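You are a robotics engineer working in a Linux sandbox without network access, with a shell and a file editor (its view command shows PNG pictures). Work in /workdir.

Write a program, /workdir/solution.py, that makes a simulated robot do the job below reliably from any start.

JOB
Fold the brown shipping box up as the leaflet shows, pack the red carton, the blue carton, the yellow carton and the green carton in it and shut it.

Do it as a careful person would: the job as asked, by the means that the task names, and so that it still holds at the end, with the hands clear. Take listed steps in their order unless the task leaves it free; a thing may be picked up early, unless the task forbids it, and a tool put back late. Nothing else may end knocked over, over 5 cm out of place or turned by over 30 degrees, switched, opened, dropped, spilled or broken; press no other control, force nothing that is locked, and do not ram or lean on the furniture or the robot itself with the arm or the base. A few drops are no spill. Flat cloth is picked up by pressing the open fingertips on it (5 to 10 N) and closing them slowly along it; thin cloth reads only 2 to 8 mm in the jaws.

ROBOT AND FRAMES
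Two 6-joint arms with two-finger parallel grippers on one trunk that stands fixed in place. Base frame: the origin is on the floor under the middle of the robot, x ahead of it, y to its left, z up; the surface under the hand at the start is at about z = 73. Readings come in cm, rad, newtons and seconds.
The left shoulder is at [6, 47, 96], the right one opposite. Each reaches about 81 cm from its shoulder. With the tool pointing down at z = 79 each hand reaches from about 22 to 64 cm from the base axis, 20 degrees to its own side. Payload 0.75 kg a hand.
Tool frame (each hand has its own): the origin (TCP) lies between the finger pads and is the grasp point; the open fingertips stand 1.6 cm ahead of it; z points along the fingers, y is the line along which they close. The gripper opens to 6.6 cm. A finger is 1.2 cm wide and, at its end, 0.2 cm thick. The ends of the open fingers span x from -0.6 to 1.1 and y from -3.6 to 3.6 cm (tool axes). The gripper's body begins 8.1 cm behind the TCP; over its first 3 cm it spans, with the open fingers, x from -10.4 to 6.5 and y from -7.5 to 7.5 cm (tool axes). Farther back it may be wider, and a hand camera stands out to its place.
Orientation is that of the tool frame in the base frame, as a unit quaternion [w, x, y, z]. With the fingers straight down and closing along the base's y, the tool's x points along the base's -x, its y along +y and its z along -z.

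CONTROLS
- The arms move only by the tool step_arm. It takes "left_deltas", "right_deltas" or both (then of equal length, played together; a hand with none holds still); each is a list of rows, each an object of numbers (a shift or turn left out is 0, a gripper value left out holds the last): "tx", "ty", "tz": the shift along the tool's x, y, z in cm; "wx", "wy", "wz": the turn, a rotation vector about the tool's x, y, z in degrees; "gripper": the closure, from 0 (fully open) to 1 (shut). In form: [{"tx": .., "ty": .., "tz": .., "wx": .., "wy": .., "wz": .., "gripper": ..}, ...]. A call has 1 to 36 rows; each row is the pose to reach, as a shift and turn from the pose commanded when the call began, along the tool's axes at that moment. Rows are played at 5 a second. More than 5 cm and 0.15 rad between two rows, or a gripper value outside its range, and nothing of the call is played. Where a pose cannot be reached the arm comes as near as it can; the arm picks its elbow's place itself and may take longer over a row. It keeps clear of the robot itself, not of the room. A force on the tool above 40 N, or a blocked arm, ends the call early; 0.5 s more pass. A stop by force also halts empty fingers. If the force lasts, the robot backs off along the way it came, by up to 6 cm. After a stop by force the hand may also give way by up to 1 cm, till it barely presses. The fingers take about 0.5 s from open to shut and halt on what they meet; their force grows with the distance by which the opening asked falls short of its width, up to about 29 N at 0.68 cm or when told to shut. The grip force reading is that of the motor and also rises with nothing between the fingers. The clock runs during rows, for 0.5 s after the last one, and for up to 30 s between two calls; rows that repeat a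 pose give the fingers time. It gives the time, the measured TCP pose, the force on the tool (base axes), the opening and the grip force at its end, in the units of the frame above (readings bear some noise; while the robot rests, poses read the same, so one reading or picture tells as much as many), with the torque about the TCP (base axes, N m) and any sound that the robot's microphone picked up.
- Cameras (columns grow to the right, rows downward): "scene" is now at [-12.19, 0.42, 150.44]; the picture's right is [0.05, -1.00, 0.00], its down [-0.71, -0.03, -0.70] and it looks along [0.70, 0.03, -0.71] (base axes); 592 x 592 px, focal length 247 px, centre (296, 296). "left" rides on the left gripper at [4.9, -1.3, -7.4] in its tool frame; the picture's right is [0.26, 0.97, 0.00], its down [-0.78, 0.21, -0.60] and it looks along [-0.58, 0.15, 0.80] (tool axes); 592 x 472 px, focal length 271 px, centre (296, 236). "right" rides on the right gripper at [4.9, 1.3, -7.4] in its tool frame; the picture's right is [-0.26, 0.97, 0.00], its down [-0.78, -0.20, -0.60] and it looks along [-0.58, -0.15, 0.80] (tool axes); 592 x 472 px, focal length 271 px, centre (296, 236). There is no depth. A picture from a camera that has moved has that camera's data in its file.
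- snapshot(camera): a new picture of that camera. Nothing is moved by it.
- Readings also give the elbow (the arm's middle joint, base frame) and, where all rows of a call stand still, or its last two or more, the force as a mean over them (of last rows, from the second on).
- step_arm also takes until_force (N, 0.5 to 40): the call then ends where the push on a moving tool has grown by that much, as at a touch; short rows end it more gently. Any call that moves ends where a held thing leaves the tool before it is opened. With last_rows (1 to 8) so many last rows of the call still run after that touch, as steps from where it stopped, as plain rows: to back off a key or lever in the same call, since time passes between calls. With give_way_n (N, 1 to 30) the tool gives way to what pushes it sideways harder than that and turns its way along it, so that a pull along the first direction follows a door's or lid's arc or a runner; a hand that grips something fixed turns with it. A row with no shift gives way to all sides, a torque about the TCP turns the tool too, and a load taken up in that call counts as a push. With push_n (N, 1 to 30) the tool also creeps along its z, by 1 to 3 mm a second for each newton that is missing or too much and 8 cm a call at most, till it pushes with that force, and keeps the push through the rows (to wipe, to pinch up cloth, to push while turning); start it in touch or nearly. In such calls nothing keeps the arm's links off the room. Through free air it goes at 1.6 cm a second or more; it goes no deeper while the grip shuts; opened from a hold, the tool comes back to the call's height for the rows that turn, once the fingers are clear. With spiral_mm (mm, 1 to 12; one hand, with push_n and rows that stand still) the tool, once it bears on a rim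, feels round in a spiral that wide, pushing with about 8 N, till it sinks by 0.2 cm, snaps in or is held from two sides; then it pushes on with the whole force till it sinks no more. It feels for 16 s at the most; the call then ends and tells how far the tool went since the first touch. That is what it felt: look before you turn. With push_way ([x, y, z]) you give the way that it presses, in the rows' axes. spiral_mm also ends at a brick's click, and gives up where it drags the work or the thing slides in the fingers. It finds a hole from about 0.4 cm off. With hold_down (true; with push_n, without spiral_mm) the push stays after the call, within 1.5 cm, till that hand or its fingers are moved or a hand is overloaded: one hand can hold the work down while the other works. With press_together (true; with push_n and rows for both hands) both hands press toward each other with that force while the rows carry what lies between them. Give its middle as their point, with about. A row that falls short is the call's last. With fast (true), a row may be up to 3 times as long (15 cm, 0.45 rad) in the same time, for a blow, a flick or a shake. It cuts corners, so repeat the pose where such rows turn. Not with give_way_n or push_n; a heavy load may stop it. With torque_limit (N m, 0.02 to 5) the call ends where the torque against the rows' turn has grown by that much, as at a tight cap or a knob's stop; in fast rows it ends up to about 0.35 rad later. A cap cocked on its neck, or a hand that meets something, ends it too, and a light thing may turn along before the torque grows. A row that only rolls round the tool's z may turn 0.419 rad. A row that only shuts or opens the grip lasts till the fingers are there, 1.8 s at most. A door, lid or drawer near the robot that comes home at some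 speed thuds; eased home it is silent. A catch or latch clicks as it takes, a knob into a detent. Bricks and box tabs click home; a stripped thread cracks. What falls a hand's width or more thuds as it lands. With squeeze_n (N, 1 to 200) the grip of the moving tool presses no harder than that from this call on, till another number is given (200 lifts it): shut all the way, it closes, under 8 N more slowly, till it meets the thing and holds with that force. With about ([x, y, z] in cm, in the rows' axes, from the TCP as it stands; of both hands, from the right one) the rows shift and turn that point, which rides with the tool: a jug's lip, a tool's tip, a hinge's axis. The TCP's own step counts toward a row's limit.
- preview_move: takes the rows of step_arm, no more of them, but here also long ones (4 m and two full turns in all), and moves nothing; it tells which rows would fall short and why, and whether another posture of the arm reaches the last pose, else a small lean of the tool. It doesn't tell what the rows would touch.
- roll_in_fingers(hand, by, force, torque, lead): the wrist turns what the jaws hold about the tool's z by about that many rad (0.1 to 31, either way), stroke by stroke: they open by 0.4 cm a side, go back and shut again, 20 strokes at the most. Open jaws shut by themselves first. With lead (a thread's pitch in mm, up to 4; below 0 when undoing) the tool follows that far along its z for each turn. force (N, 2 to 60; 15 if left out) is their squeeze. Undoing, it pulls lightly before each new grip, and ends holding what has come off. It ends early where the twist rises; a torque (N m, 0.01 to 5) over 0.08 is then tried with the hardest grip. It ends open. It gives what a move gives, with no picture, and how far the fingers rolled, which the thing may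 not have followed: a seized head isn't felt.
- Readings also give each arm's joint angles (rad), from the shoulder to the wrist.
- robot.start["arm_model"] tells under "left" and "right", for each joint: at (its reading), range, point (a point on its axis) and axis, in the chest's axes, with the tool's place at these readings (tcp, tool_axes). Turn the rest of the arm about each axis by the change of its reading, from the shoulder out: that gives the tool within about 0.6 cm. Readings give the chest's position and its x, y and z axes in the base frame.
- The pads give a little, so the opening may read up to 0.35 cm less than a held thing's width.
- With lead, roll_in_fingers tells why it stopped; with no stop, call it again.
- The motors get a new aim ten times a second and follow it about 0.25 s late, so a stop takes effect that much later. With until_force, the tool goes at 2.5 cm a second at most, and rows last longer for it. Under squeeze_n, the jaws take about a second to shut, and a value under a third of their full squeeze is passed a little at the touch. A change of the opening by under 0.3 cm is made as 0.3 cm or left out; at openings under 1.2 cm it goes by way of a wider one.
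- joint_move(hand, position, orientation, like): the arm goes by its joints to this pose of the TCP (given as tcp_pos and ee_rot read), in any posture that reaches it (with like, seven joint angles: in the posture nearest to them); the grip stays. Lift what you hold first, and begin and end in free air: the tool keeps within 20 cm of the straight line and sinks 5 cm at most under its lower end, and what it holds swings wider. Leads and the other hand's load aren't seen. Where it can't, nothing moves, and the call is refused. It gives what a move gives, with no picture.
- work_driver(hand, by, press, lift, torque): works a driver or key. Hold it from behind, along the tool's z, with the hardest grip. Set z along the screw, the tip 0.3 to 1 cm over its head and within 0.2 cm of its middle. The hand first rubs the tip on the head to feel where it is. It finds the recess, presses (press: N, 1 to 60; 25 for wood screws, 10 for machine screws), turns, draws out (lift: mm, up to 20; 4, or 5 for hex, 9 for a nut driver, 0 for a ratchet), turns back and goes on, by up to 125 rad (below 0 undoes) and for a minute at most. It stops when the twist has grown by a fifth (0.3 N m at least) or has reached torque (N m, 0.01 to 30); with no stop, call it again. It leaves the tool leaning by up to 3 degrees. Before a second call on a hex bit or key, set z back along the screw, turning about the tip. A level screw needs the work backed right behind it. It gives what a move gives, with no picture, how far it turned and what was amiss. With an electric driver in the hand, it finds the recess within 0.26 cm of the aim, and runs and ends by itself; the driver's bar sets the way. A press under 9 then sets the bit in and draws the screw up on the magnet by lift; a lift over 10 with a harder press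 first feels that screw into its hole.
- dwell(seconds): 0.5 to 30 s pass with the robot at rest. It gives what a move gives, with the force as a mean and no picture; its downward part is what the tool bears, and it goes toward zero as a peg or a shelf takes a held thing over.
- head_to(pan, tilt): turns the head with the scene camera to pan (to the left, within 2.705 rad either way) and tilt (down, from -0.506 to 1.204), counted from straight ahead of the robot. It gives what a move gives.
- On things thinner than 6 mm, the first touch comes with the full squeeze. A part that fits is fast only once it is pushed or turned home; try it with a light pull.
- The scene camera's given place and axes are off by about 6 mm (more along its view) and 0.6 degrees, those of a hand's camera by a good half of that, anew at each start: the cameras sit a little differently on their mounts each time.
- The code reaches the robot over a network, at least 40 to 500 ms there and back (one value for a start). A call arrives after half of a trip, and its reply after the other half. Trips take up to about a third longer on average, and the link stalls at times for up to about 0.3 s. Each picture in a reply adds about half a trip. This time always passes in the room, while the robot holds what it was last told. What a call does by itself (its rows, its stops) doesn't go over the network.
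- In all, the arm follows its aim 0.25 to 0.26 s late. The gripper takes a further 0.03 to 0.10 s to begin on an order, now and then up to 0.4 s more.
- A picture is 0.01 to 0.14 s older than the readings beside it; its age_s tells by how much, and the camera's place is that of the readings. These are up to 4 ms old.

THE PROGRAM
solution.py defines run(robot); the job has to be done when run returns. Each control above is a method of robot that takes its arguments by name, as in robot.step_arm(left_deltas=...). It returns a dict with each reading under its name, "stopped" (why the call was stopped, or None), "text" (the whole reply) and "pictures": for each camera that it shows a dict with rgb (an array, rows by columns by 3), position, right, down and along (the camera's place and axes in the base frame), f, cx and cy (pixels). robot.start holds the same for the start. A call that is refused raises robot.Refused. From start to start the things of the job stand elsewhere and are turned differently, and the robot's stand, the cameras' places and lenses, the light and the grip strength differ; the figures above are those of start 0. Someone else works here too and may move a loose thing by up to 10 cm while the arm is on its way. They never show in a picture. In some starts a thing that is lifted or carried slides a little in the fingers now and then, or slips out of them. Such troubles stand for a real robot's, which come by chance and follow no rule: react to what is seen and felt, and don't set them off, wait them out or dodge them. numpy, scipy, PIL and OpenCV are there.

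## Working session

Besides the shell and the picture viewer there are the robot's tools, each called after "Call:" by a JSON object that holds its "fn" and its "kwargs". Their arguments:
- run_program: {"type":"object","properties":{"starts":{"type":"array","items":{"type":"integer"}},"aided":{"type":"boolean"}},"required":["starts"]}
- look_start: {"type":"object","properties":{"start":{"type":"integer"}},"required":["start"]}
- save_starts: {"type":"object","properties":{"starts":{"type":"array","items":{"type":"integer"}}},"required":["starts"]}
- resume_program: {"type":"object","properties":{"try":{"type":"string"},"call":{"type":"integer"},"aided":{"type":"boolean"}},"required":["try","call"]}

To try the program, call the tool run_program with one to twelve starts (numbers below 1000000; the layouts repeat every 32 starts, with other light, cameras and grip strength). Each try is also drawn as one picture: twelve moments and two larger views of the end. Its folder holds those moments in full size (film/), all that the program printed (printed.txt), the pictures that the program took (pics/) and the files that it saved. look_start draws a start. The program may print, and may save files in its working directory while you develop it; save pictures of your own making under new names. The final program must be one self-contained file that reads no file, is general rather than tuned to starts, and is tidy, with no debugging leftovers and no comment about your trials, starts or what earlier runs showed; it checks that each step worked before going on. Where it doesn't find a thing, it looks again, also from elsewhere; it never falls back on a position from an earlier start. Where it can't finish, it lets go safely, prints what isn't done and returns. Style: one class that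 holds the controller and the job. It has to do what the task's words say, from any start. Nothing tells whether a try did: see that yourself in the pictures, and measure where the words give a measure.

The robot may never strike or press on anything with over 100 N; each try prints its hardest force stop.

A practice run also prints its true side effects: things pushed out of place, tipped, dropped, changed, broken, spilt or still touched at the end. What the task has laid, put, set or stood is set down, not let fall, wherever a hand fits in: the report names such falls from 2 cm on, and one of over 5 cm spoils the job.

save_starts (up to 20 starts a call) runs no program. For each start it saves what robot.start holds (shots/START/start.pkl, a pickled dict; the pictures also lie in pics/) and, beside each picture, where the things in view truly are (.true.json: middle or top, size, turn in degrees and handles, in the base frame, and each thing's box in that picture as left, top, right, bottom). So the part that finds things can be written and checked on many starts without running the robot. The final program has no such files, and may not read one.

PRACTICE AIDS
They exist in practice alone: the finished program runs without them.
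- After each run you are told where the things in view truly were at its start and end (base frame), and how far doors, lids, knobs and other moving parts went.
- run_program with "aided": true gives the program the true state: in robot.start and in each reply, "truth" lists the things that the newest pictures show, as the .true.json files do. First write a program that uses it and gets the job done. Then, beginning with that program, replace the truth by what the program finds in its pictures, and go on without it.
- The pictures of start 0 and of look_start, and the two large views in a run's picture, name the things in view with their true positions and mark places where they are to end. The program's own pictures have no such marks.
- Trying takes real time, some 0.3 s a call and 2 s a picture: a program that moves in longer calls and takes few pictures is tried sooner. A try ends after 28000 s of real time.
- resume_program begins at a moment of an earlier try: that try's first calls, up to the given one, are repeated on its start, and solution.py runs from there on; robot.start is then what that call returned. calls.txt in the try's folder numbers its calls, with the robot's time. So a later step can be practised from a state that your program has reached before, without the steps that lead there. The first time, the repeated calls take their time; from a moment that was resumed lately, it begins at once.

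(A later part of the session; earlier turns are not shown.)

View /workdir/pics/m.png

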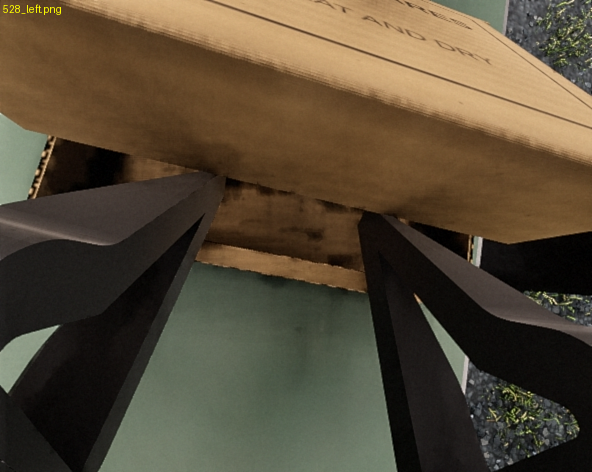

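```bash
cd /workdir && ls && wc -l *.py
```

```text
__pycache__
core.py
dev.py
dry.py
geo.py
job.py
job2.py
job_old.py
kin.py
lib.py
model.py
mont.py
pics
pnp.pkl
runs
s1.py
s2.py
shots
solution.py
start0
summ.py
t1.py
t10.py
t11.py
t2.py
t3.py
t4.py
t5.py
t6.py
t7.py
t8.py
t9.py
vis0.py
  280 core.py
   60 dev.py
   13 dry.py
   27 geo.py
  214 job.py
   77 job2.py
  145 job_old.py
   31 kin.py
   99 lib.py
   41 model.py
   12 mont.py
   18 s1.py
   18 s2.py
   16 solution.py
    9 summ.py
   12 t1.py
   12 t10.py
   16 t11.py
   19 t2.py
   12 t3.py
   34 t4.py
   14 t5.py
   13 t6.py
   18 t7.py
   23 t8.py
    9 t9.py
   56 vis0.py
 1298 total
```

```bash
cd /workdir && cat core.py dev.py
```

```text
import re

import numpy as np
from scipy.spatial import cKDTree
from scipy.spatial.transform import Rotation

HANDS = ("left", "right")
X, Y, Z = np.eye(3)
DOWN = np.diag([-1.0, 1.0, -1.0])
JOINTS = [0, 1, 3, 4, 5, 6]
TIP = 1.6
JAW = 6.6
LEAD_UP = np.array([3, 10, 9, 4, 2, 4]) / 1000
LEAD_DOWN = np.array([-3, -28, -7, -4, -5, -4]) / 1000
STIFFNESS = np.array([200, 270, 270, 60, 75, 40])


def unit(v):
    v = np.asarray(v, float)
    return v / np.linalg.norm(v)


def turn(vector):
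    angle = np.sqrt(vector @ vector)
    if angle < 1e-12:
        return np.eye(3)
    x, y, z = vector / angle
    k = np.array([[0, -z, y], [z, 0, -x], [-y, x, 0]])
    return np.eye(3) + np.sin(angle) * k + (1 - np.cos(angle)) * (k @ k)


def rot(axis, degrees):
    return turn(unit(axis) * np.radians(degrees))


def rotvec(matrix):
    return Rotation.from_matrix(matrix).as_rotvec()


def frame(z, y):
    z = unit(z)
    y = unit(y - z * (np.asarray(y) @ z))
    return np.column_stack([np.cross(y, z), y, z])


def block(x, y, depth):
    spans = [np.linspace(a, b, int(abs(b - a) / 1.6) + 2) for a, b in (x, y, (-depth[0], -depth[1]))]
    grid = np.array(np.meshgrid(*spans)).reshape(3, -1).T
    return grid[((grid == grid.min(0)) | (grid == grid.max(0))).any(1)]


BODY = np.vstack([block((-3, 3), (-7.5, 7.5), (9, 11.5)), block((-10.4, 3), (-3.2, 3.2), (11, 16)),
                  block((3, 6.5), (-3, 3), (8.5, 11.5)), block((-3.3, 3.3), (-3.3, 3.3), (16, 24))])
FINGER = np.array([[i * (0.6 + 0.31 * min(d, 7)), j * (0.2 + 0.36 * min(d, 7)), -d]
                   for d in np.arange(0, 9, 0.8) for i in (-1, 0, 1) for j in (0, 1)])


def hull(tip, tool, gap=JAW, *_):
    """Points on the outside of a gripper: its fingers from the tips up, then its body."""
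    finger = FINGER + gap / 2 * Y
    return tip + np.vstack([np.stack([finger, finger * [1, -1, 1]], 1).reshape(-1, 3), BODY]) @ tool.T


class Failure(Exception):
    pass


class Core:
    def __init__(self, robot):
        self.robot = robot
        self.reading = robot.start
        self.model = {h: self.arm_model(h) for h in HANDS}
        self.offset = {h: np.zeros(6) for h in HANDS}
        self.sent = {h: self.read_pose(h) for h in HANDS}
        self.aim = {h: self.joints(h) for h in HANDS}
        self.slip = {h: np.zeros(6) for h in HANDS}
        self.trim = {h: np.zeros(6) for h in HANDS}
        self.gap = {h: self.width(h) for h in HANDS}
        self.motor = dict(self.aim)
        self.push = {h: np.zeros(3) for h in HANDS}

    def arm_model(self, hand):
        m = self.robot.start["arm_model"][hand]
        chest = np.array(self.robot.start["chest position"])
        u, _, v = np.linalg.svd(np.array(m["tool_axes"]).T)
        return dict(
            at=np.array(m["at"])[JOINTS], range=np.array(m["range"])[JOINTS],
            point=np.array(m["point"])[JOINTS] + chest,
            axis=np.array([unit(m["axis"][j]) for j in JOINTS]),
            tip=np.array(m["tcp"]) + chest + TIP * (u @ v)[:, 2], tool=u @ v)

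    def forward(self, hand, q, jacobian=False):
        m = self.model[hand]
        r, t, axes, points = np.eye(3), np.zeros(3), [], []
        for axis, point, angle in zip(m["axis"], m["point"], q - m["at"]):
            axes.append(r @ axis)
            points.append(r @ point + t)
            r = r @ turn(axis * angle)
            t = points[-1] - r @ point
        tip = r @ m["tip"] + t
        if not jacobian:
            return tip, r @ m["tool"]
        axes = np.array(axes)
        return tip, r @ m["tool"], np.vstack([np.cross(axes, tip - np.array(points)).T, axes.T])

    def limits(self, hand):
        low, high = (self.model[hand]["range"] + self.offset[hand][:, None] + [0.04, -0.04]).T
        low[2], low[4] = 0.25, 0.05
        return low, high

    def slack(self, hand, q, error):
        low, high = self.limits(hand)
        return min((q - low).min(), (high - q).min(), 2 * (high - q)[1]) if error < 0.05 else -error

    def solve(self, hand, tip, tool):
        """The posture with the most slack that has the fingertips there."""
        model, found = self.model[hand], []
        wrist = tip - 21 * tool[:, 2] - model["point"][0]
        home = model["point"][4] - model["point"][0]
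        bearing = (np.arctan2(wrist[1], wrist[0]) - np.arctan2(home[1], home[0])) * model["axis"][0][2]
        for twist in (0, 1.3, -1.3):
            q = np.array([model["at"][0] + bearing, 0.7, 1.4, twist, 1.0, 0])
            x = self.forward(hand, q)[1].T @ tool[:, 0]
            q[5] = np.arctan2(x[1], x[0]) * np.sign(model["axis"][5] @ model["tool"][:, 2])
            q, error = self.inverse(hand, tip, tool, q)
            found.append((self.slack(hand, q, error), q))
            if error < 0.05:
                break
        return max(found, key=lambda f: f[0])

    def room(self, hand, poses, other=None):
        """The least slack along a way through these poses: in the joints, to the trunk and to the other hand."""
        least, q = self.solve(hand, *poses[0][:2])
        tree = None if other is None else cKDTree(other)
        for (p0, r0, *_), (p1, r1, gap, *_) in zip(poses[:1] + poses, poses):
            spin = rotvec(r0.T @ r1)
            count = int(max(np.linalg.norm(p1 - p0) / 4, np.linalg.norm(spin) / 0.2)) + 1
            for u in np.arange(1, count + 1) / count:
                if least < 0:
                    return least
                q, error = self.inverse(hand, p0 + u * (p1 - p0), r0 @ turn(u * spin), q)
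                points = hull(*self.forward(hand, q - self.offset[hand]), gap)
                least = min(least, self.slack(hand, q, error),
                            np.maximum(points[:, 0] - 18, points[:, 2] - 83.2).min() / 3)
                if tree is not None:
                    least = min(least, (tree.query(points, distance_upper_bound=6)[0].min() - 1.5) / 8)
        return least

    def travel(self, hand, tip, tool, gap=None):
        """Goes by the joints through free air, never lower than the lower end."""
        slack, goal = self.solve(hand, np.asarray(tip, float), tool)
        if slack < 0:
            raise Failure(f"the {hand} hand cannot reach {np.round(tip)}")
        start, (p0, r0) = self.aim[hand] + self.offset[hand], self.aimed(hand)
        gap = self.gap[hand] if gap is None else gap
        rows, last = [], (p0, r0)
        for u in np.linspace(0, 1, 121)[1:]:
            q = start + u * (goal - start)
            p, r = self.forward(hand, q)
            if u == 1 or np.linalg.norm(p - last[0]) > 2.8 or np.linalg.norm(rotvec(last[1].T @ r)) > 0.1:
                last = p.copy(), r
                floor = p0[2] + u * (tip[2] - p0[2])
                if p[2] < floor - 0.05:
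                    q = self.inverse(hand, np.r_[p[:2], floor], r, q)[0]
                rows.append((q - self.offset[hand], self.gap[hand] + u * (gap - self.gap[hand]), np.zeros(3)))
        return self.play({hand: rows})

    def inverse(self, hand, tip, tool, q):
        low, high = self.limits(hand)
        weight = np.array([1, 1, 1, 10, 10, 10])
        for _ in range(40):
            p, r, jac = self.forward(hand, q, True)
            error = np.r_[tip - p, rotvec(tool @ r.T)] * weight
            if np.linalg.norm(error) < 0.005:
                break
            jac = jac * weight[:, None]
            step = np.linalg.solve(jac.T @ jac + 0.1 * np.eye(6), jac.T @ error)
            q = np.clip(q + step * min(1, 0.4 / abs(step).max()), low, high)
        return q, np.linalg.norm(error)

    def read_pose(self, hand):
        w, x, y, z = self.reading[hand + "_ee_rot"]
        return np.array(self.reading[hand + "_tcp_pos"]), Rotation.from_quat([x, y, z, w]).as_matrix()

    def joints(self, hand):
        return np.array(self.reading[hand + "_joint angles"])[JOINTS]

    def width(self, hand):
        return self.reading[hand + "_gripper_width"]

    def force(self, hand):
        return np.array(self.reading[hand + "_contact_force"])

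    def pose(self, hand):
        return self.forward(hand, self.joints(hand) + self.offset[hand])

    def aimed(self, hand):
        return self.forward(hand, self.aim[hand] + self.offset[hand])

    def plan(self, goals, step, swing):
        """goals: hand -> [(tip, tool, gap, push)]; gives hand -> [(joint angles, gap, push)], one for each row."""
        last = {h: (*self.aimed(h), self.gap[h], self.push[h]) for h in goals}
        q = {h: self.aim[h] + self.offset[h] for h in goals}
        rows = {h: [] for h in goals}
        for k in range(max(map(len, goals.values()))):
            goal = {}
            for h, way in goals.items():
                tip, tool, gap, push = (*way[min(k, len(way) - 1)], None, None)[:4]
                goal[h] = (np.asarray(tip, float), tool, last[h][2] if gap is None else gap,
                           np.zeros(3) if push is None else np.asarray(push, float))
            count = max(max(np.linalg.norm(goal[h][0] - last[h][0]) / step,
                            np.linalg.norm(rotvec(last[h][1].T @ goal[h][1])) / swing,
                            np.linalg.norm(goal[h][3] - last[h][3]) / 5) for h in goals)
            count = max(1, int(np.ceil(count - 1e-3)))
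            for h in goals:
                (p0, r0, g0, f0), (p1, r1, g1, f1) = last[h], goal[h]
                for u in np.arange(1, count + 1) / count:
                    q[h], error = self.inverse(h, p0 + u * (p1 - p0), r0 @ turn(u * rotvec(r0.T @ r1)), q[h])
                    if error > 0.4:
                        raise Failure(f"the {h} hand cannot reach {np.round(p0 + u * (p1 - p0), 1)} {q[h]}")
                    gap = g0 + u * (g1 - g0)
                    rows[h].append((q[h] - self.offset[h], 0 if g1 == 0 and gap < 0.8 else gap, f0 + u * (f1 - f0)))
            last = goal
        return rows

    def play(self, rows, lead=1.0, **options):
        total = len(next(iter(rows.values())))
        poses = {}
        for h, way in rows.items():
            poses[h] = []
            for q, gap, push in way:
                self.slip[h] = np.clip(self.slip[h] + (q - self.aim[h]) / 0.002, -1, 1)
                self.aim[h], self.push[h] = q, push
                ahead = (LEAD_UP + LEAD_DOWN) / 2 + lead * self.slip[h] * (LEAD_UP - LEAD_DOWN) / 2
                bend = push @ self.forward(h, q + self.offset[h], True)[2][:3] / 100 / STIFFNESS
                self.motor[h] = q + ahead + bend + self.trim[h]
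                tip, tool = self.forward(h, self.motor[h])
                poses[h].append((tip - TIP * tool[:, 2], tool, gap))
        first = 0
        while first < total:
            deltas = {}
            for h in poses:
                p0, r0 = self.sent[h]
                deltas[h + "_deltas"] = []
                for p, r, gap in poses[h][first:first + 36]:
                    values = np.r_[r0.T @ (p - p0), np.degrees(rotvec(r0.T @ r)), np.clip(round(20 - 20 * gap / JAW) / 20, 0, 1)]
                    deltas[h + "_deltas"].append(dict(zip(("tx", "ty", "tz", "wx", "wy", "wz", "gripper"), map(float, values))))
                self.sent[h], self.gap[h] = (p, r), gap
            self.reading = self.robot.step_arm(**deltas, **options)
            stop, wanted = self.reading["stopped"] or "", dict(self.sent)
            if stop or "out of reach" in self.reading["text"]:
                self.sent = {h: self.read_pose(h) for h in HANDS}
            if "left the tool" in stop:
                for h in HANDS:
                    poses.setdefault(h, [(*wanted[h], self.gap[h])] * total)
                first += max(0, int(re.search(r"row (\d+)", stop).group(1)) - 1)
                for h in HANDS:
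                    (p0, r0), (p, r, gap) = self.sent[h], poses[h][first]
                    poses[h].insert(first, ((p0 + p) / 2, r0 @ turn(rotvec(r0.T @ r) / 2), gap))
                total += 1
            elif stop or "out of reach" in self.reading["text"]:
                for h in HANDS:
                    self.aim[h], self.push[h] = self.joints(h), np.zeros(3)
                self.after_call(rows)
                if not stop or "out of reach" in stop:
                    raise Failure("a pose was out of reach")
                return False
            else:
                first += 36
            self.after_call(rows)
        return True

    def after_call(self, rows):
        pass

    def move(self, goals, step=2.2, swing=0.1, **options):
        return self.play(self.plan(goals, step, swing), **options)

    def go(self, hand, tip, tool=None, gap=None, push=None, **options):
        return self.move({hand: [(tip, self.aimed(hand)[1] if tool is None else tool, gap, push)]}, **options)
STATE=('sent','aim','slip','gap','motor','push')
import copy, pickle, numpy as np
from core import *
np.set_printoptions(precision=2,suppress=True,linewidth=170)
SHORT={'right side':'sR','left side':'sL','right front ear':'feR','left front ear':'feL','right back ear':'beR','left back ear':'beL','front wall':'fw','wall top':'wt','inner wall':'iw','back wall':'bw','lid':'lid','lid flap':'flap','right lid wing':'wR','left lid wing':'wL'}
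class DevMix:
    n=0; verbose=True
    def dev_init(s):
        s.log=[]; s.truth={}; s.take(s.robot.start); s.out=[]
    def restore(s,run):
        if not run or s.robot.start['time']<.1: return
        old=[o for o in pickle.load(open(f'/workdir/runs/{run}/out.pkl','rb')) if o['time']<=s.robot.start['time']+.01]
        for k,v in old[-1]['state'].items(): setattr(s,k,v)
        s.out=old
        s.n=max(int(l.split()[0]) for l in open(f'/workdir/runs/{run}/calls.txt') if l[0].isdigit() and float(l.split()[1])<=s.robot.start['time']+.06)
    def take(s,r):
        s.truth={}
        for t in r.get('truth',[]) or []:
            s.truth[t['name'].replace('brown shipping box','').strip() or 'box']=t
    def tstr(s):
        b=s.truth.get('box')
        return (f"{b['centre']} {b['yaw']} t{b['tilt']} " if b else '')+' '.join(f"{v}={s.truth[k]['now']:.0f}" for k,v in SHORT.items() if k in s.truth and abs(s.truth[k]['now'])>=1)
    def after_call(s,rows):
        s.n+=1; r=s.reading; s.take(r)
        odd=[l for l in r['text'].split('\n') if not l.startswith(('time','left_','right_','chest','head','left joints','right joints','truth','stops so far','stopped in'))]
        if odd or r['stopped']: print('  !!',s.n,(r['stopped'] or '')[:90],odd)
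        s.out.append(dict(time=r['time'],state=copy.deepcopy({k:getattr(s,k) for k in STATE}),n=s.n,stopped=r['stopped'],truth=s.truth,**{h:dict(cmd=s.motor[h].copy(),q=s.joints(h),F=s.force(h),T=np.array(r[h+'_ft_torque']),w=s.width(h),ff=r[h+'_finger_force']) for h in HANDS}))
        if s.verbose:
            o=f"#{s.n}"
            for h in rows:
                p,R=s.pose(h); c,C=s.aimed(h)
                o+=f" {h[0].upper()}{s.B.T@(p-s.c)} e{s.B.T@(p-c)} F{(s.B.T@s.force(h)).round(0)} w{s.width(h):.1f}/{r[h+'_finger_force']:.0f}"
            print(o,'|',s.tstr())
    def snap(s,c,tag=''):
        r=s.robot.snapshot(camera=c); s.n+=1; s.take(r)
        s.log.append(dict(n=s.n,cam=c,tag=tag,pic=r['pictures'][c],r={k:v for k,v in s.reading.items() if k not in('pictures','text','arm_model')},truth=s.truth))
        if s.verbose: print(f'#{s.n} snap',c,tag,s.tstr())
        return r['pictures'][c]
    def why(s,hand,poses,other):
        out=[]; q=s.solve(hand,*poses[0][:2])[1]; tree=cKDTree(other)
        for (p0,r0,*_),(p1,r1,gap,*_) in zip(poses[:1]+poses,poses):
            spin=rotvec(r0.T@r1)
            for u in np.linspace(0,1,6)[1:]: q,e=s.inverse(hand,p0+u*(p1-p0),r0@turn(u*spin),q)
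            pts=hull(*s.forward(hand,q-s.offset[hand]),gap); lo,hi=s.limits(hand); m=np.minimum(q-lo,hi-q); j=m.argmin()
            out.append(f"j{j}={m[j]:.2f}{'!' if e>.05 else ''} b{np.maximum(pts[:,0]-18,pts[:,2]-83.2).min():.1f} h{tree.query(pts)[0].min():.1f}")
        return ' | '.join(out)
    def save(s): pickle.dump(s.log,open('log.pkl','wb')); pickle.dump(s.out,open('out.pkl','wb'))
    def from_truth(s):
        b=s.truth['box']; s.B=rot(Z,b['yaw']); s.c=np.array([*b['centre'][:2],73.])
    def W(s,*p): return s.c+s.B@np.array(p,float)
class Dev(DevMix,Core):
    def __init__(s,robot):
        if 'arm_model' not in robot.start: robot.start['arm_model']=pickle.load(open('/workdir/shots/0/start.pkl','rb'))['arm_model']
        Core.__init__(s,robot); s.dev_init()
CAL0={'left':np.radians([1.22,0.7,-0.68,-4.81,1.65,-4.27]),'right':np.radians([-1.29,0.18,-0.91,3.15,1.67,-2.62])}
MOUNT={'left':(np.array([4.86,-1.28,-7.41]),np.array([[.26,.97,0],[-.78,.21,-.6],[-.58,.15,.8]]).T),'right':(np.array([4.86,1.29,-7.33]),np.array([[-.26,.97,0],[-.78,-.2,-.6],[-.58,-.15,.8]]).T)}
def look_pose(h,cam,target,down=-Z):
    t,M=MOUNT[h]; u,_,v=np.linalg.svd(M); M=u@v
    C=frame(np.asarray(target,float)-cam,down); R=C@M.T
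    return np.asarray(cam)-R@t+TIP*R[:,2],R
```

```bash
cd /workdir && cat job.py
```

```text
from dev import *
NAMES={v:k for k,v in SHORT.items()}
def cs(deg): return np.cos(np.radians(deg)),np.sin(np.radians(deg))
def atan(y,x): return np.degrees(np.arctan2(y,x))
class Job(Dev):
    def __init__(s,robot,run=None):
        Dev.__init__(s,robot); s.ang={k:0. for k in NAMES}; s.restore(run); s.offset=CAL0; s.verbose=False
        for o in s.out: s.upd(o['truth'])
        s.upd()
    def upd(s,t=None):
        t=s.truth if t is None else t
        if 'box' in t: s.yaw=t['box']['yaw']; s.B=rot(Z,s.yaw); s.c=np.array([*t['box']['centre'][:2],73.])
        for k,v in NAMES.items():
            if v in t: s.ang[k]=t[v]['now']
    def sense(s,tag=''):
        v=s.verbose; s.verbose=False; s.snap('scene'); s.verbose=v; s.upd(); print('   sense',tag,s.n,s.tstr())
    def wait(s,t):
        r=s.robot.dwell(seconds=t); s.n+=1; s.take(r); s.upd()
    def grip(s,h): return s.reading[h+'_finger_force']
    def side(s,h): return Y if h=='left' else -Y
    def best(s,h,poses,options,enough=.25,other=None):
        ms=[]
        if other is None: other=hull(*s.aimed(HANDS[h=='left']),s.gap[HANDS[h=='left']])
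        for o in options:
            ms.append(s.room(h,poses(o),other))
            if ms[-1]>enough: break
        k=int(np.argmax(ms)); print('   option',options[k],np.round(ms,2))
        if ms[k]<.05:
            for o in options: print('      ',o,s.why(h,poses(o),other))
        if ms[k]<0: raise Failure('no option')
        return options[k]
    def tool(s,h,u,ph,ga):
        t=np.cross(Z,u); t=t*np.sign(t@(s.side(h)-.8*X)); 
        c,sn=cs(ph); y=u*c+Z*sn; z=u*sn-Z*c
        ga,flip=ga if isinstance(ga,tuple) else (ga,1)
        cg,sgm=cs(ga); sg=np.sign(u@(X*s.side(h)[1]+.8*Y))*flip
        return frame(z*cg-t*sgm,y*sg),y,-z*.6*abs(sgm)
    def jaw(s,h,H,u,ga,x,z,ph,g,P=0,S=0,sq=0,end=1):
        """end=+1: outer fingertip at (x,z) from the hinge, -1: inner fingertip"""
        R,y,o=s.tool(h,u,ph,ga); return (H+u*x+Z*z-end*y*g/2+o,R,max(0,g-sq),-P*Z-S*u)
    def tips(s,h,H,u,ga):
        p,R=s.pose(h); y=R[:,1]*np.sign(R[:,1]@u); p=p-s.tool(h,u,0,ga)[2]-H
        return p+y*s.width(h)/2,p-y*s.width(h)/2
    def over(s,h,pose,z=81):
        """rise, travel, and stop above the pose"""
        p,R=s.aimed(h); q=np.array(pose[0])
        if p[2]<z-.5: s.go(h,np.r_[p[:2],z])
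        s.travel(h,np.r_[q[:2],max(z,q[2])],pose[1],pose[2])
    def pinch(s,h,H,u,ga,L,top=12.5,P=18,S=5):
        """lifts a flat wall a little; gives the way to let go"""
        g0=6.6; outer=lambda *a,**k:s.jaw(h,H,u,ga,*a,**k); tips=lambda:s.tips(h,H,u,ga)
        s.over(h,outer(L+.7,3,2,g0))
        s.move({h:[outer(L+.7,2,2,g0)]},squeeze_n=200)
        s.move({h:[outer(L+.7,.55,2,g0),outer(L+.7,.55,2,g0,15)]},step=.6); zi=tips()[1][2]
        s.move({h:[outer(L+.7,.55,2,g0),outer(L+.7,0,-6,g0),outer(L+.7,0,-6,g0,6)]},step=.6); zo=tips()[0][2]
        ph=np.degrees(np.arcsin((zo-zi)/g0))-.3
        s.move({h:[outer(L+.7,zo,-6,g0,5),outer(L-.3,zo,-6,g0,5,2)]},step=.3)
        x=tips()[0]@u; a=g0-L
        inner=lambda a,*r,up=0:s.jaw(h,H,u,ga,x-L-a,zi+up,*r,end=-1)
        s.move({h:[inner(a,ph,g0,6),inner(a,ph,g0,P)]})
        s.move({h:[inner(a-.35,ph,g0-.35,P,S,.3)]})
        def edge(th):
            b=a-.45-.015*th; c,sn=cs(th); D=np.array([L*c+.15*sn+b,L*sn-.15*c+.15+zo-zi])
            return b,atan(D[1],D[0]),np.linalg.norm(D)
        s.move({h:[inner(*edge(th),P,S,.35) for th in (4,8,top)]},swing=.012); a,ph,g=edge(top)
        s.upd(); print('pinched',s.tstr(),s.grip(h),np.array([zi,zo,x]))
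        return [inner(a,ph,g+.2,4),inner(a,ph,g0,up=.5),inner(a-.5,0,g0,up=3),inner(a-.5,0,g0,up=8)]
    def bite_path(s,L,th0,top,most,clear=.7):
        c0,s0=cs(th0); E=L*c0+.15*s0; a=min(5.2,6.6-E-clear); sl=L*s0-.25
        def at(th):
            c,sn=cs(th); D=np.array([L*c+.15*sn+a,L*sn-.15*c-.15])
            stuck=atan(D[1],D[0])-np.degrees(np.arcsin(min(1,sl/np.linalg.norm(D))))
            ph=min(most,max(stuck,th-75)); cp,sp=cs(ph)
            g=D@[cp,sp]-.07*(D@[-sp,cp]) if th-ph<86 else (.15+a*sn+.15*c)/(sn*cp-c*sp)
            return ph,g,stuck
        end=th0
        while end<top and (at(end+1)[2]<most or end-most>47): end+=1
        return a,[(th,*at(th)[:2]) for th in np.linspace(th0,end,9)]
    def bite(s,h,key,hinge,out,L,top=140,P=16,S=4,th0=None,helper=None,other=None):
        s.upd(); H=s.W(*hinge,0); u=s.B@out; th0=th0 or s.ang[key]
        def poses(o):
            a,way=s.bite_path(L,th0,top,o[1])
            return [s.jaw(h,H,u,o[0],-a,8,0,6.6,end=-1)]+[s.jaw(h,H,u,o[0],-a-.6*(ph>9),.3,ph,g,end=-1) for th,ph,g in way[::4]]
        ga,most=s.best(h,poses,[(ga,m) for m in (42,32) for ga in ((12,6,24,35,0) if helper is None else (30,35,24))],.2,other)
        a,way=s.bite_path(L,th0,top,most); _,ph,g=way[0]; g0=min(6.6,g+1.3)
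        inner=lambda *r,up=0,dx=0:s.jaw(h,H,u,ga,dx-a,.3+up,*r,end=-1)
        s.over(h,inner(ph,g0)); s.move({h:[inner(ph,g0,up=L*cs(th0)[1]+1),inner(ph,g0,up=.6)]},step=1.2,squeeze_n=9)
        if helper: leave,moved=helper(); H=H+moved
        s.move({h:[inner(ph,g0,up=.2),inner(ph,g0,P)]},step=.5)
        s.move({h:[inner(ph,g,P,S,.9)]*3})
        if helper: s.move(leave,step=1)
        o=f'bite {th0:.0f} a={a:.1f}'
        for th,ph,g in way:
            s.move({h:[inner(ph,g,np.interp(th,(120,145),(P,26)),S,np.interp(th,(50,90,125,145),(.9,.3,.3,.6)))]},swing=.025,squeeze_n=9 if th<125 else 20); s.upd()
            o+=f' {th:.0f}:{s.ang[key]:.0f}/{s.grip(h):.0f}/{s.width(h)-g:.1f}/a{-(s.tips(h,s.W(*hinge,0),u,ga)[1]@u):.1f}'
        s.wait(2); print(o,'held',s.ang[key])
        s.move({h:[inner(ph,min(6.6,g+1.5),10),inner(ph,min(6.6,g+3),8),inner(ph-5,6.6,2),inner(ph/2,6.6,up=.5,dx=.3),inner(0,6.6,up=2,dx=.8),inner(0,6.6,up=6,dx=.8)]},step=.6,squeeze_n=200)
        s.sense()
    def relay(s,A,B,key,sx,L=4.78):
        s.upd(); u=s.B@X*sx; ya=5.8*np.sign((s.B@Y)@s.side(A)); H=s.W(9.65*sx,ya,0); h=A; g0=6.6
        ga=s.best(h,lambda ga:[s.jaw(h,H,u,ga,L+.7,8,2,g0),s.jaw(h,H,u,ga,L+.7,0,-6,g0),s.jaw(h,H,u,ga,L-1,1,10,g0)],(30,35,40),.14,np.zeros((1,3)))
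        def helper():
            c=s.c; return {A:s.pinch(A,H,u,ga,L)},-.3*u
        s.bite(B,key,(9.65*sx,-ya),X*sx,L,th0=12,helper=helper,other=hull(*s.jaw(h,H,u,ga,L,0,0,g0)))
    def take_wall(s,h,key,sx,y,c,yaw,extra=None):
        s.upd(); H=s.W(9.65*sx,y,0); u=s.B@X*sx; th=s.ang[key]; ct,st=cs(th); T=rot(Z,(yaw-s.yaw+180)%360-180)
        at=lambda ga,r,g:s.jaw(h,H,u,ga,.3*(g>0),.15+r,0,g,end=0)
        moved=lambda p:(np.array([*c,73.05])+T@(p[0]-s.c),T@p[1],p[2])
        ga=s.best(h,lambda ga:[at(ga,8,4),at(ga,2,4),moved(at(ga,2,4)),moved(at(ga,8,4))],(22,26,18,42),.14)
        s.over(h,at(ga,7,4)); s.move({h:[at(ga,7,4),at(ga,2,4)]},squeeze_n=200); s.move({h:[at(ga,2,0)]})
        s.move({h:[moved(at(ga,2,0))]},step=1,swing=.04); s.sense('carried')
    def leave_wall(s,h):
        p,R=s.aimed(h); s.move({h:[(p,R,4)]}); s.move({h:[(p-6*R[:,2],R,4)]}); s.sense()
    def heave(s,A,B,sx,top=54):
        """A holds the other side wall flat, B lifts the base by the wall that it grips"""
        s.upd(); u=-s.B@X*sx; ya=4*np.sign((s.B@Y)@s.side(A)); H=s.W(-9.65*sx,ya,0)
        at=lambda ga,up=0,P=0:s.jaw(A,H,u,ga,2.2,.3+up,0,0,P,end=0)
        ga=s.best(A,lambda ga:[at(ga,8),at(ga)],(25,15,35),.2)
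        s.over(A,at(ga)); s.move({A:[at(ga,.5),at(ga),at(ga,0,18)]},step=1)
        p,R=s.aimed(B); ax=np.cross(Z,u); O=H+.1*Z; K=p-2*Z
        def lifted(al):
            T=rot(ax,al); T2=rot(ax,al*.6); return O+T@(K-O)+T2@(p-K),T2@R,0
        print('room',s.room(B,[lifted(a) for a in (0,25,top)],hull(*at(ga))))
        s.verbose=True
        for al in (15,30,top): s.move({B:[lifted(a) for a in (al-10,al-5,al)]},step=.8)
        s.wait(3); s.sense('top')
        s.move({B:[lifted(a) for a in np.linspace(top,27,4)]},step=1)
        s.move({A:[at(ga),at(ga,4),at(ga,8)],B:[lifted(25),lifted(12),lifted(0)]},step=1)
        s.verbose=False; s.sense()
    def hold(s,h,at,P=20,g=6):
        s.upd(); d=s.B@Y*np.sign((s.B@Y)@s.side(h))
        def pose(lean,up=0):
            c,sn=cs(lean); return s.W(*at,.3+.6*sn+up),frame(-Z*c-d*sn,np.cross(d,Z)),g
        p,R,g=pose(s.best(h,lambda l:[pose(l,8),pose(l)],(38,44,30,22),.12))
        s.over(h,(p,R,g)); s.move({h:[(p+.3*Z,R,g),(p,R,g),(p,R,g,-P*Z)]},step=1)
    def unhold(s,h):
        p,R=s.aimed(h); s.move({h:[(p,R),(p+8*Z,R)]})
    def park(s,h):
        p,R=s.aimed(h); s.over(h,(np.array([30,0,92.])+33*s.side(h),frame(-Z,X if h=='left' else -X),6.6),z=85)
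    def ear_pose(s,sx,sy,o,e,g=0,up=0,w=87,place=None):
        c,sn=cs(w); v=s.B@(X*sx*c+Z*sn); n=s.B@(-X*sx*sn+Z*c); t=s.B@Y*sy
        ce,se=cs(e); r=t*ce+n*se; m=n*ce-t*se; cl,sl=cs(o[0]); cp,sp=cs(e if place is None else place)
        return s.W(9.65*sx,7.8*sy,.15)+v*2.4+(t*cp+n*sp)*4.4+up*Z,frame(-v*cl-r*sl,m*o[1]),g
    def ear(s,h,key,sx,sy,top=154):
        s.upd(); place=s.ang[key]; e0=max(place,-5); w=88
        o=s.best(h,lambda o:[s.ear_pose(sx,sy,o,e0,4,4,w,place),s.ear_pose(sx,sy,o,e0,4,0,w,place)]+[s.ear_pose(sx,sy,o,e) for e in np.linspace(e0,top,4)]+[s.ear_pose(sx,sy,o,90,3,4)],[(l,f) for l in (0,-10,10) for f in (1,-1)],.2)
        at=lambda *a,**k:s.ear_pose(sx,sy,o,*a,**k)
        s.over(h,at(e0,4,4,w,place)); s.move({h:[at(e0,4,4,w,place),at(e0,4,0,w,place)]}); s.move({h:[at(e0,2,0,w,place),at(e0,0,0,w)]},step=.6)
        o_=''
        for e in (45,90,120,top):
            s.move({h:[at(x) for x in np.linspace(e0,e,5)]},swing=.08); e0=e; s.upd(); o_+=f" {e}:{s.ang[key]:.0f}/{s.ang['sR' if sx>0 else 'sL']:.0f}"
        s.wait(2); print('   held',o_,s.tstr())
        s.move({h:[at(e) for e in np.linspace(top,90,5)]+[at(90,3)]}); s.move({h:[at(90,3,4)]}); s.sense()
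    def drag(s,c,yaw,P=15):
        for i in range(8):
            s.upd(); dy=(yaw-s.yaw+180)%360-180; dc=np.r_[c,73]-s.c
            if abs(dy)<4 and np.linalg.norm(dc)<1.2: return
            pts={h:np.array([0,-9 if (s.B@Y)@s.side(h)<0 else 20,.3]) for h in HANDS}
            far=max(np.linalg.norm(dc+(rot(Z,dy)-np.eye(3))@s.B@p) for p in pts.values()); k=min(1.8,11/far)
            def at(h,u,up=0,P=0):
                B=rot(Z,s.yaw+u*k*dy); p=s.c+u*k*dc+B@pts[h]+up*Z
                return p,frame(-Z-.2*s.side(h),X*s.side(h)[1]),1.5,-P*Z
            for h in HANDS: s.over(h,at(h,0),z=77)
            s.move({h:[at(h,0,.5),at(h,0),at(h,0,0,P)] for h in HANDS},step=1)
            s.move({h:[at(h,1,0,P),at(h,1),at(h,1,4)] for h in HANDS},step=.8)
            s.sense(f'drag {dc*k} {dy*k:.0f}')
    def raise_end(s,A,B,sy,L,far,sx=1,top=92):
        """A tilts the box by a side wall, B forks the end panel and swings it up"""
        s.upd(); u=s.B@Y*sy; H=s.W(3*sx,8.15*sy,.15); key='sR' if sx>0 else 'sL'
        w=s.B@X*sx; HA=s.W(9.65*sx,-sy*3,0); th=s.ang[key]; ct,st=cs(th)
        at=lambda ga,r,g,P=0:s.jaw(A,HA,w,ga,.3*(g>0),.15+r,0,g,P,end=0)
        rise=4.5; O=s.W(0,-sy*far,0); ax=np.cross(u,Z); reach=far+8.15
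        def tilted(ga,k):
            T=rot(ax,k*np.degrees(rise/(reach+L))); p=at(ga,2,0); return O+T@(p[0]-O),T@p[1],0
        def fork(o,th,dz=0,out=0,g=4.6):
            c,sn=cs(th); cp,sp=cs(max(48,th))
            return s.jaw(B,H,u,o,L*c-2.6*cp+out,dz+L*sn-2.6*sp,-42,g)
        th1=np.degrees(np.arcsin(rise/L)); dz=rise*reach/(reach+L); th0=np.degrees(rise/(reach+L))
        ga=s.best(A,lambda ga:[at(ga,8,4),at(ga,2,4),tilted(ga,1)],(22,26,18,42),.14)
        o=s.best(B,lambda o:[fork(o,th0,dz+2,3.5),fork(o,th0,dz-1.3,3.5)]+[fork(o,t) for t in np.linspace(th1,top,4)],[(l,f) for l in (0,15) for f in (1,-1)],.2,hull(*at(ga,2,0)))
        s.over(A,at(ga,7,4)); s.move({A:[at(ga,7,4),at(ga,2,4)]},squeeze_n=200); s.move({A:[at(ga,2,0)]})
        s.over(B,fork(o,th0,dz+2,3.5)); s.verbose=True
        s.move({A:[tilted(ga,1)],B:[fork(o,th0,dz-1.3,3.5)]},step=.8); s.sense('tilted'); s.snap(B)
        s.move({B:[fork(o,th0,dz-1.3,0)]},step=.8)
        ks=np.linspace(1,0,5)
        s.move({A:[tilted(ga,k) for k in ks]+[at(ga,2,0,15)],B:[fork(o,np.degrees(np.arcsin((rise-k*dz)/L)),k*dz) for k in ks]},step=.6)
        for t in (45,70,top): s.move({B:[fork(o,x) for x in np.linspace(th1,t,5)]},step=1.2); th1=t
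        s.wait(1); s.sense('top')
        p,R,g,_=fork(o,60)
        s.move({B:[fork(o,x) for x in np.linspace(top,60,4)]+[fork(o,55,0,1.5),fork(o,55,4,5)]},step=1.2); s.verbose=False
        s.move({A:[at(ga,2,0)]}); s.leave_wall(A)
    def roll(s,h,x0=0,fresh=True):
        s.upd(); u=-s.B@Y; H=s.W(x0,-8.15,.15); th0=s.ang['fw']
        def way(o):
            w=[]
            for th in np.linspace(th0-12,84,4):
                c,sn=cs(th); w.append(s.jaw(h,H,u,o,8.3*c+.3,8.3*sn,-42,0,end=-1))
            for b,ph in ((-90,-42),(-60,-42),(-30,-38),(0,-30),(25,-20),(45,-12),(65,-4),(90,0)):
                c,sn=cs(b); x=.55*min(1,(b+90)/70)+3.3*c+.15*sn; z=5-3.3*sn+.15*c
                w.append(s.jaw(h,H,u,o,-x,z,ph,max(0,(x+.15)/cs(ph)[0]) if b>-90 else 0,end=-1))
            if not fresh: w[:7]=[s.jaw(h,H,u,o,x,2.7,-35,6.6) for x in np.linspace(3.2,.3,7)]
            return w
        o=s.best(h,lambda o:way(o)[:9],[(l,f) for l in (0,15) for f in (1,-1)],.2); w=way(o); A=HANDS[h=='left']
        s.over(h,(w[0][0]+2*u,*w[0][1:]),z=84); s.move({h:[(w[0][0]+2*u,*w[0][1:]),w[0]]}); s.verbose=True
        s.move({h:w[1:5]},step=1)
        for k,p in enumerate(w[5:]):
            s.move({h:[p]},step=.6)
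            if k==3: q,R=s.aimed(A); s.move({A:[(q,R),(q-12*R[:,2],R)]})
        s.move({h:[(*w[-1][:2],0)]*3}); s.wait(1); s.verbose=False
    def crease(s,*a):
        key=a[1]
        for i in range(8):
            if s.ang[key]>82: return
            s.bite(*a) if s.ang[key]>5.5 else s.pinch(*a)
```

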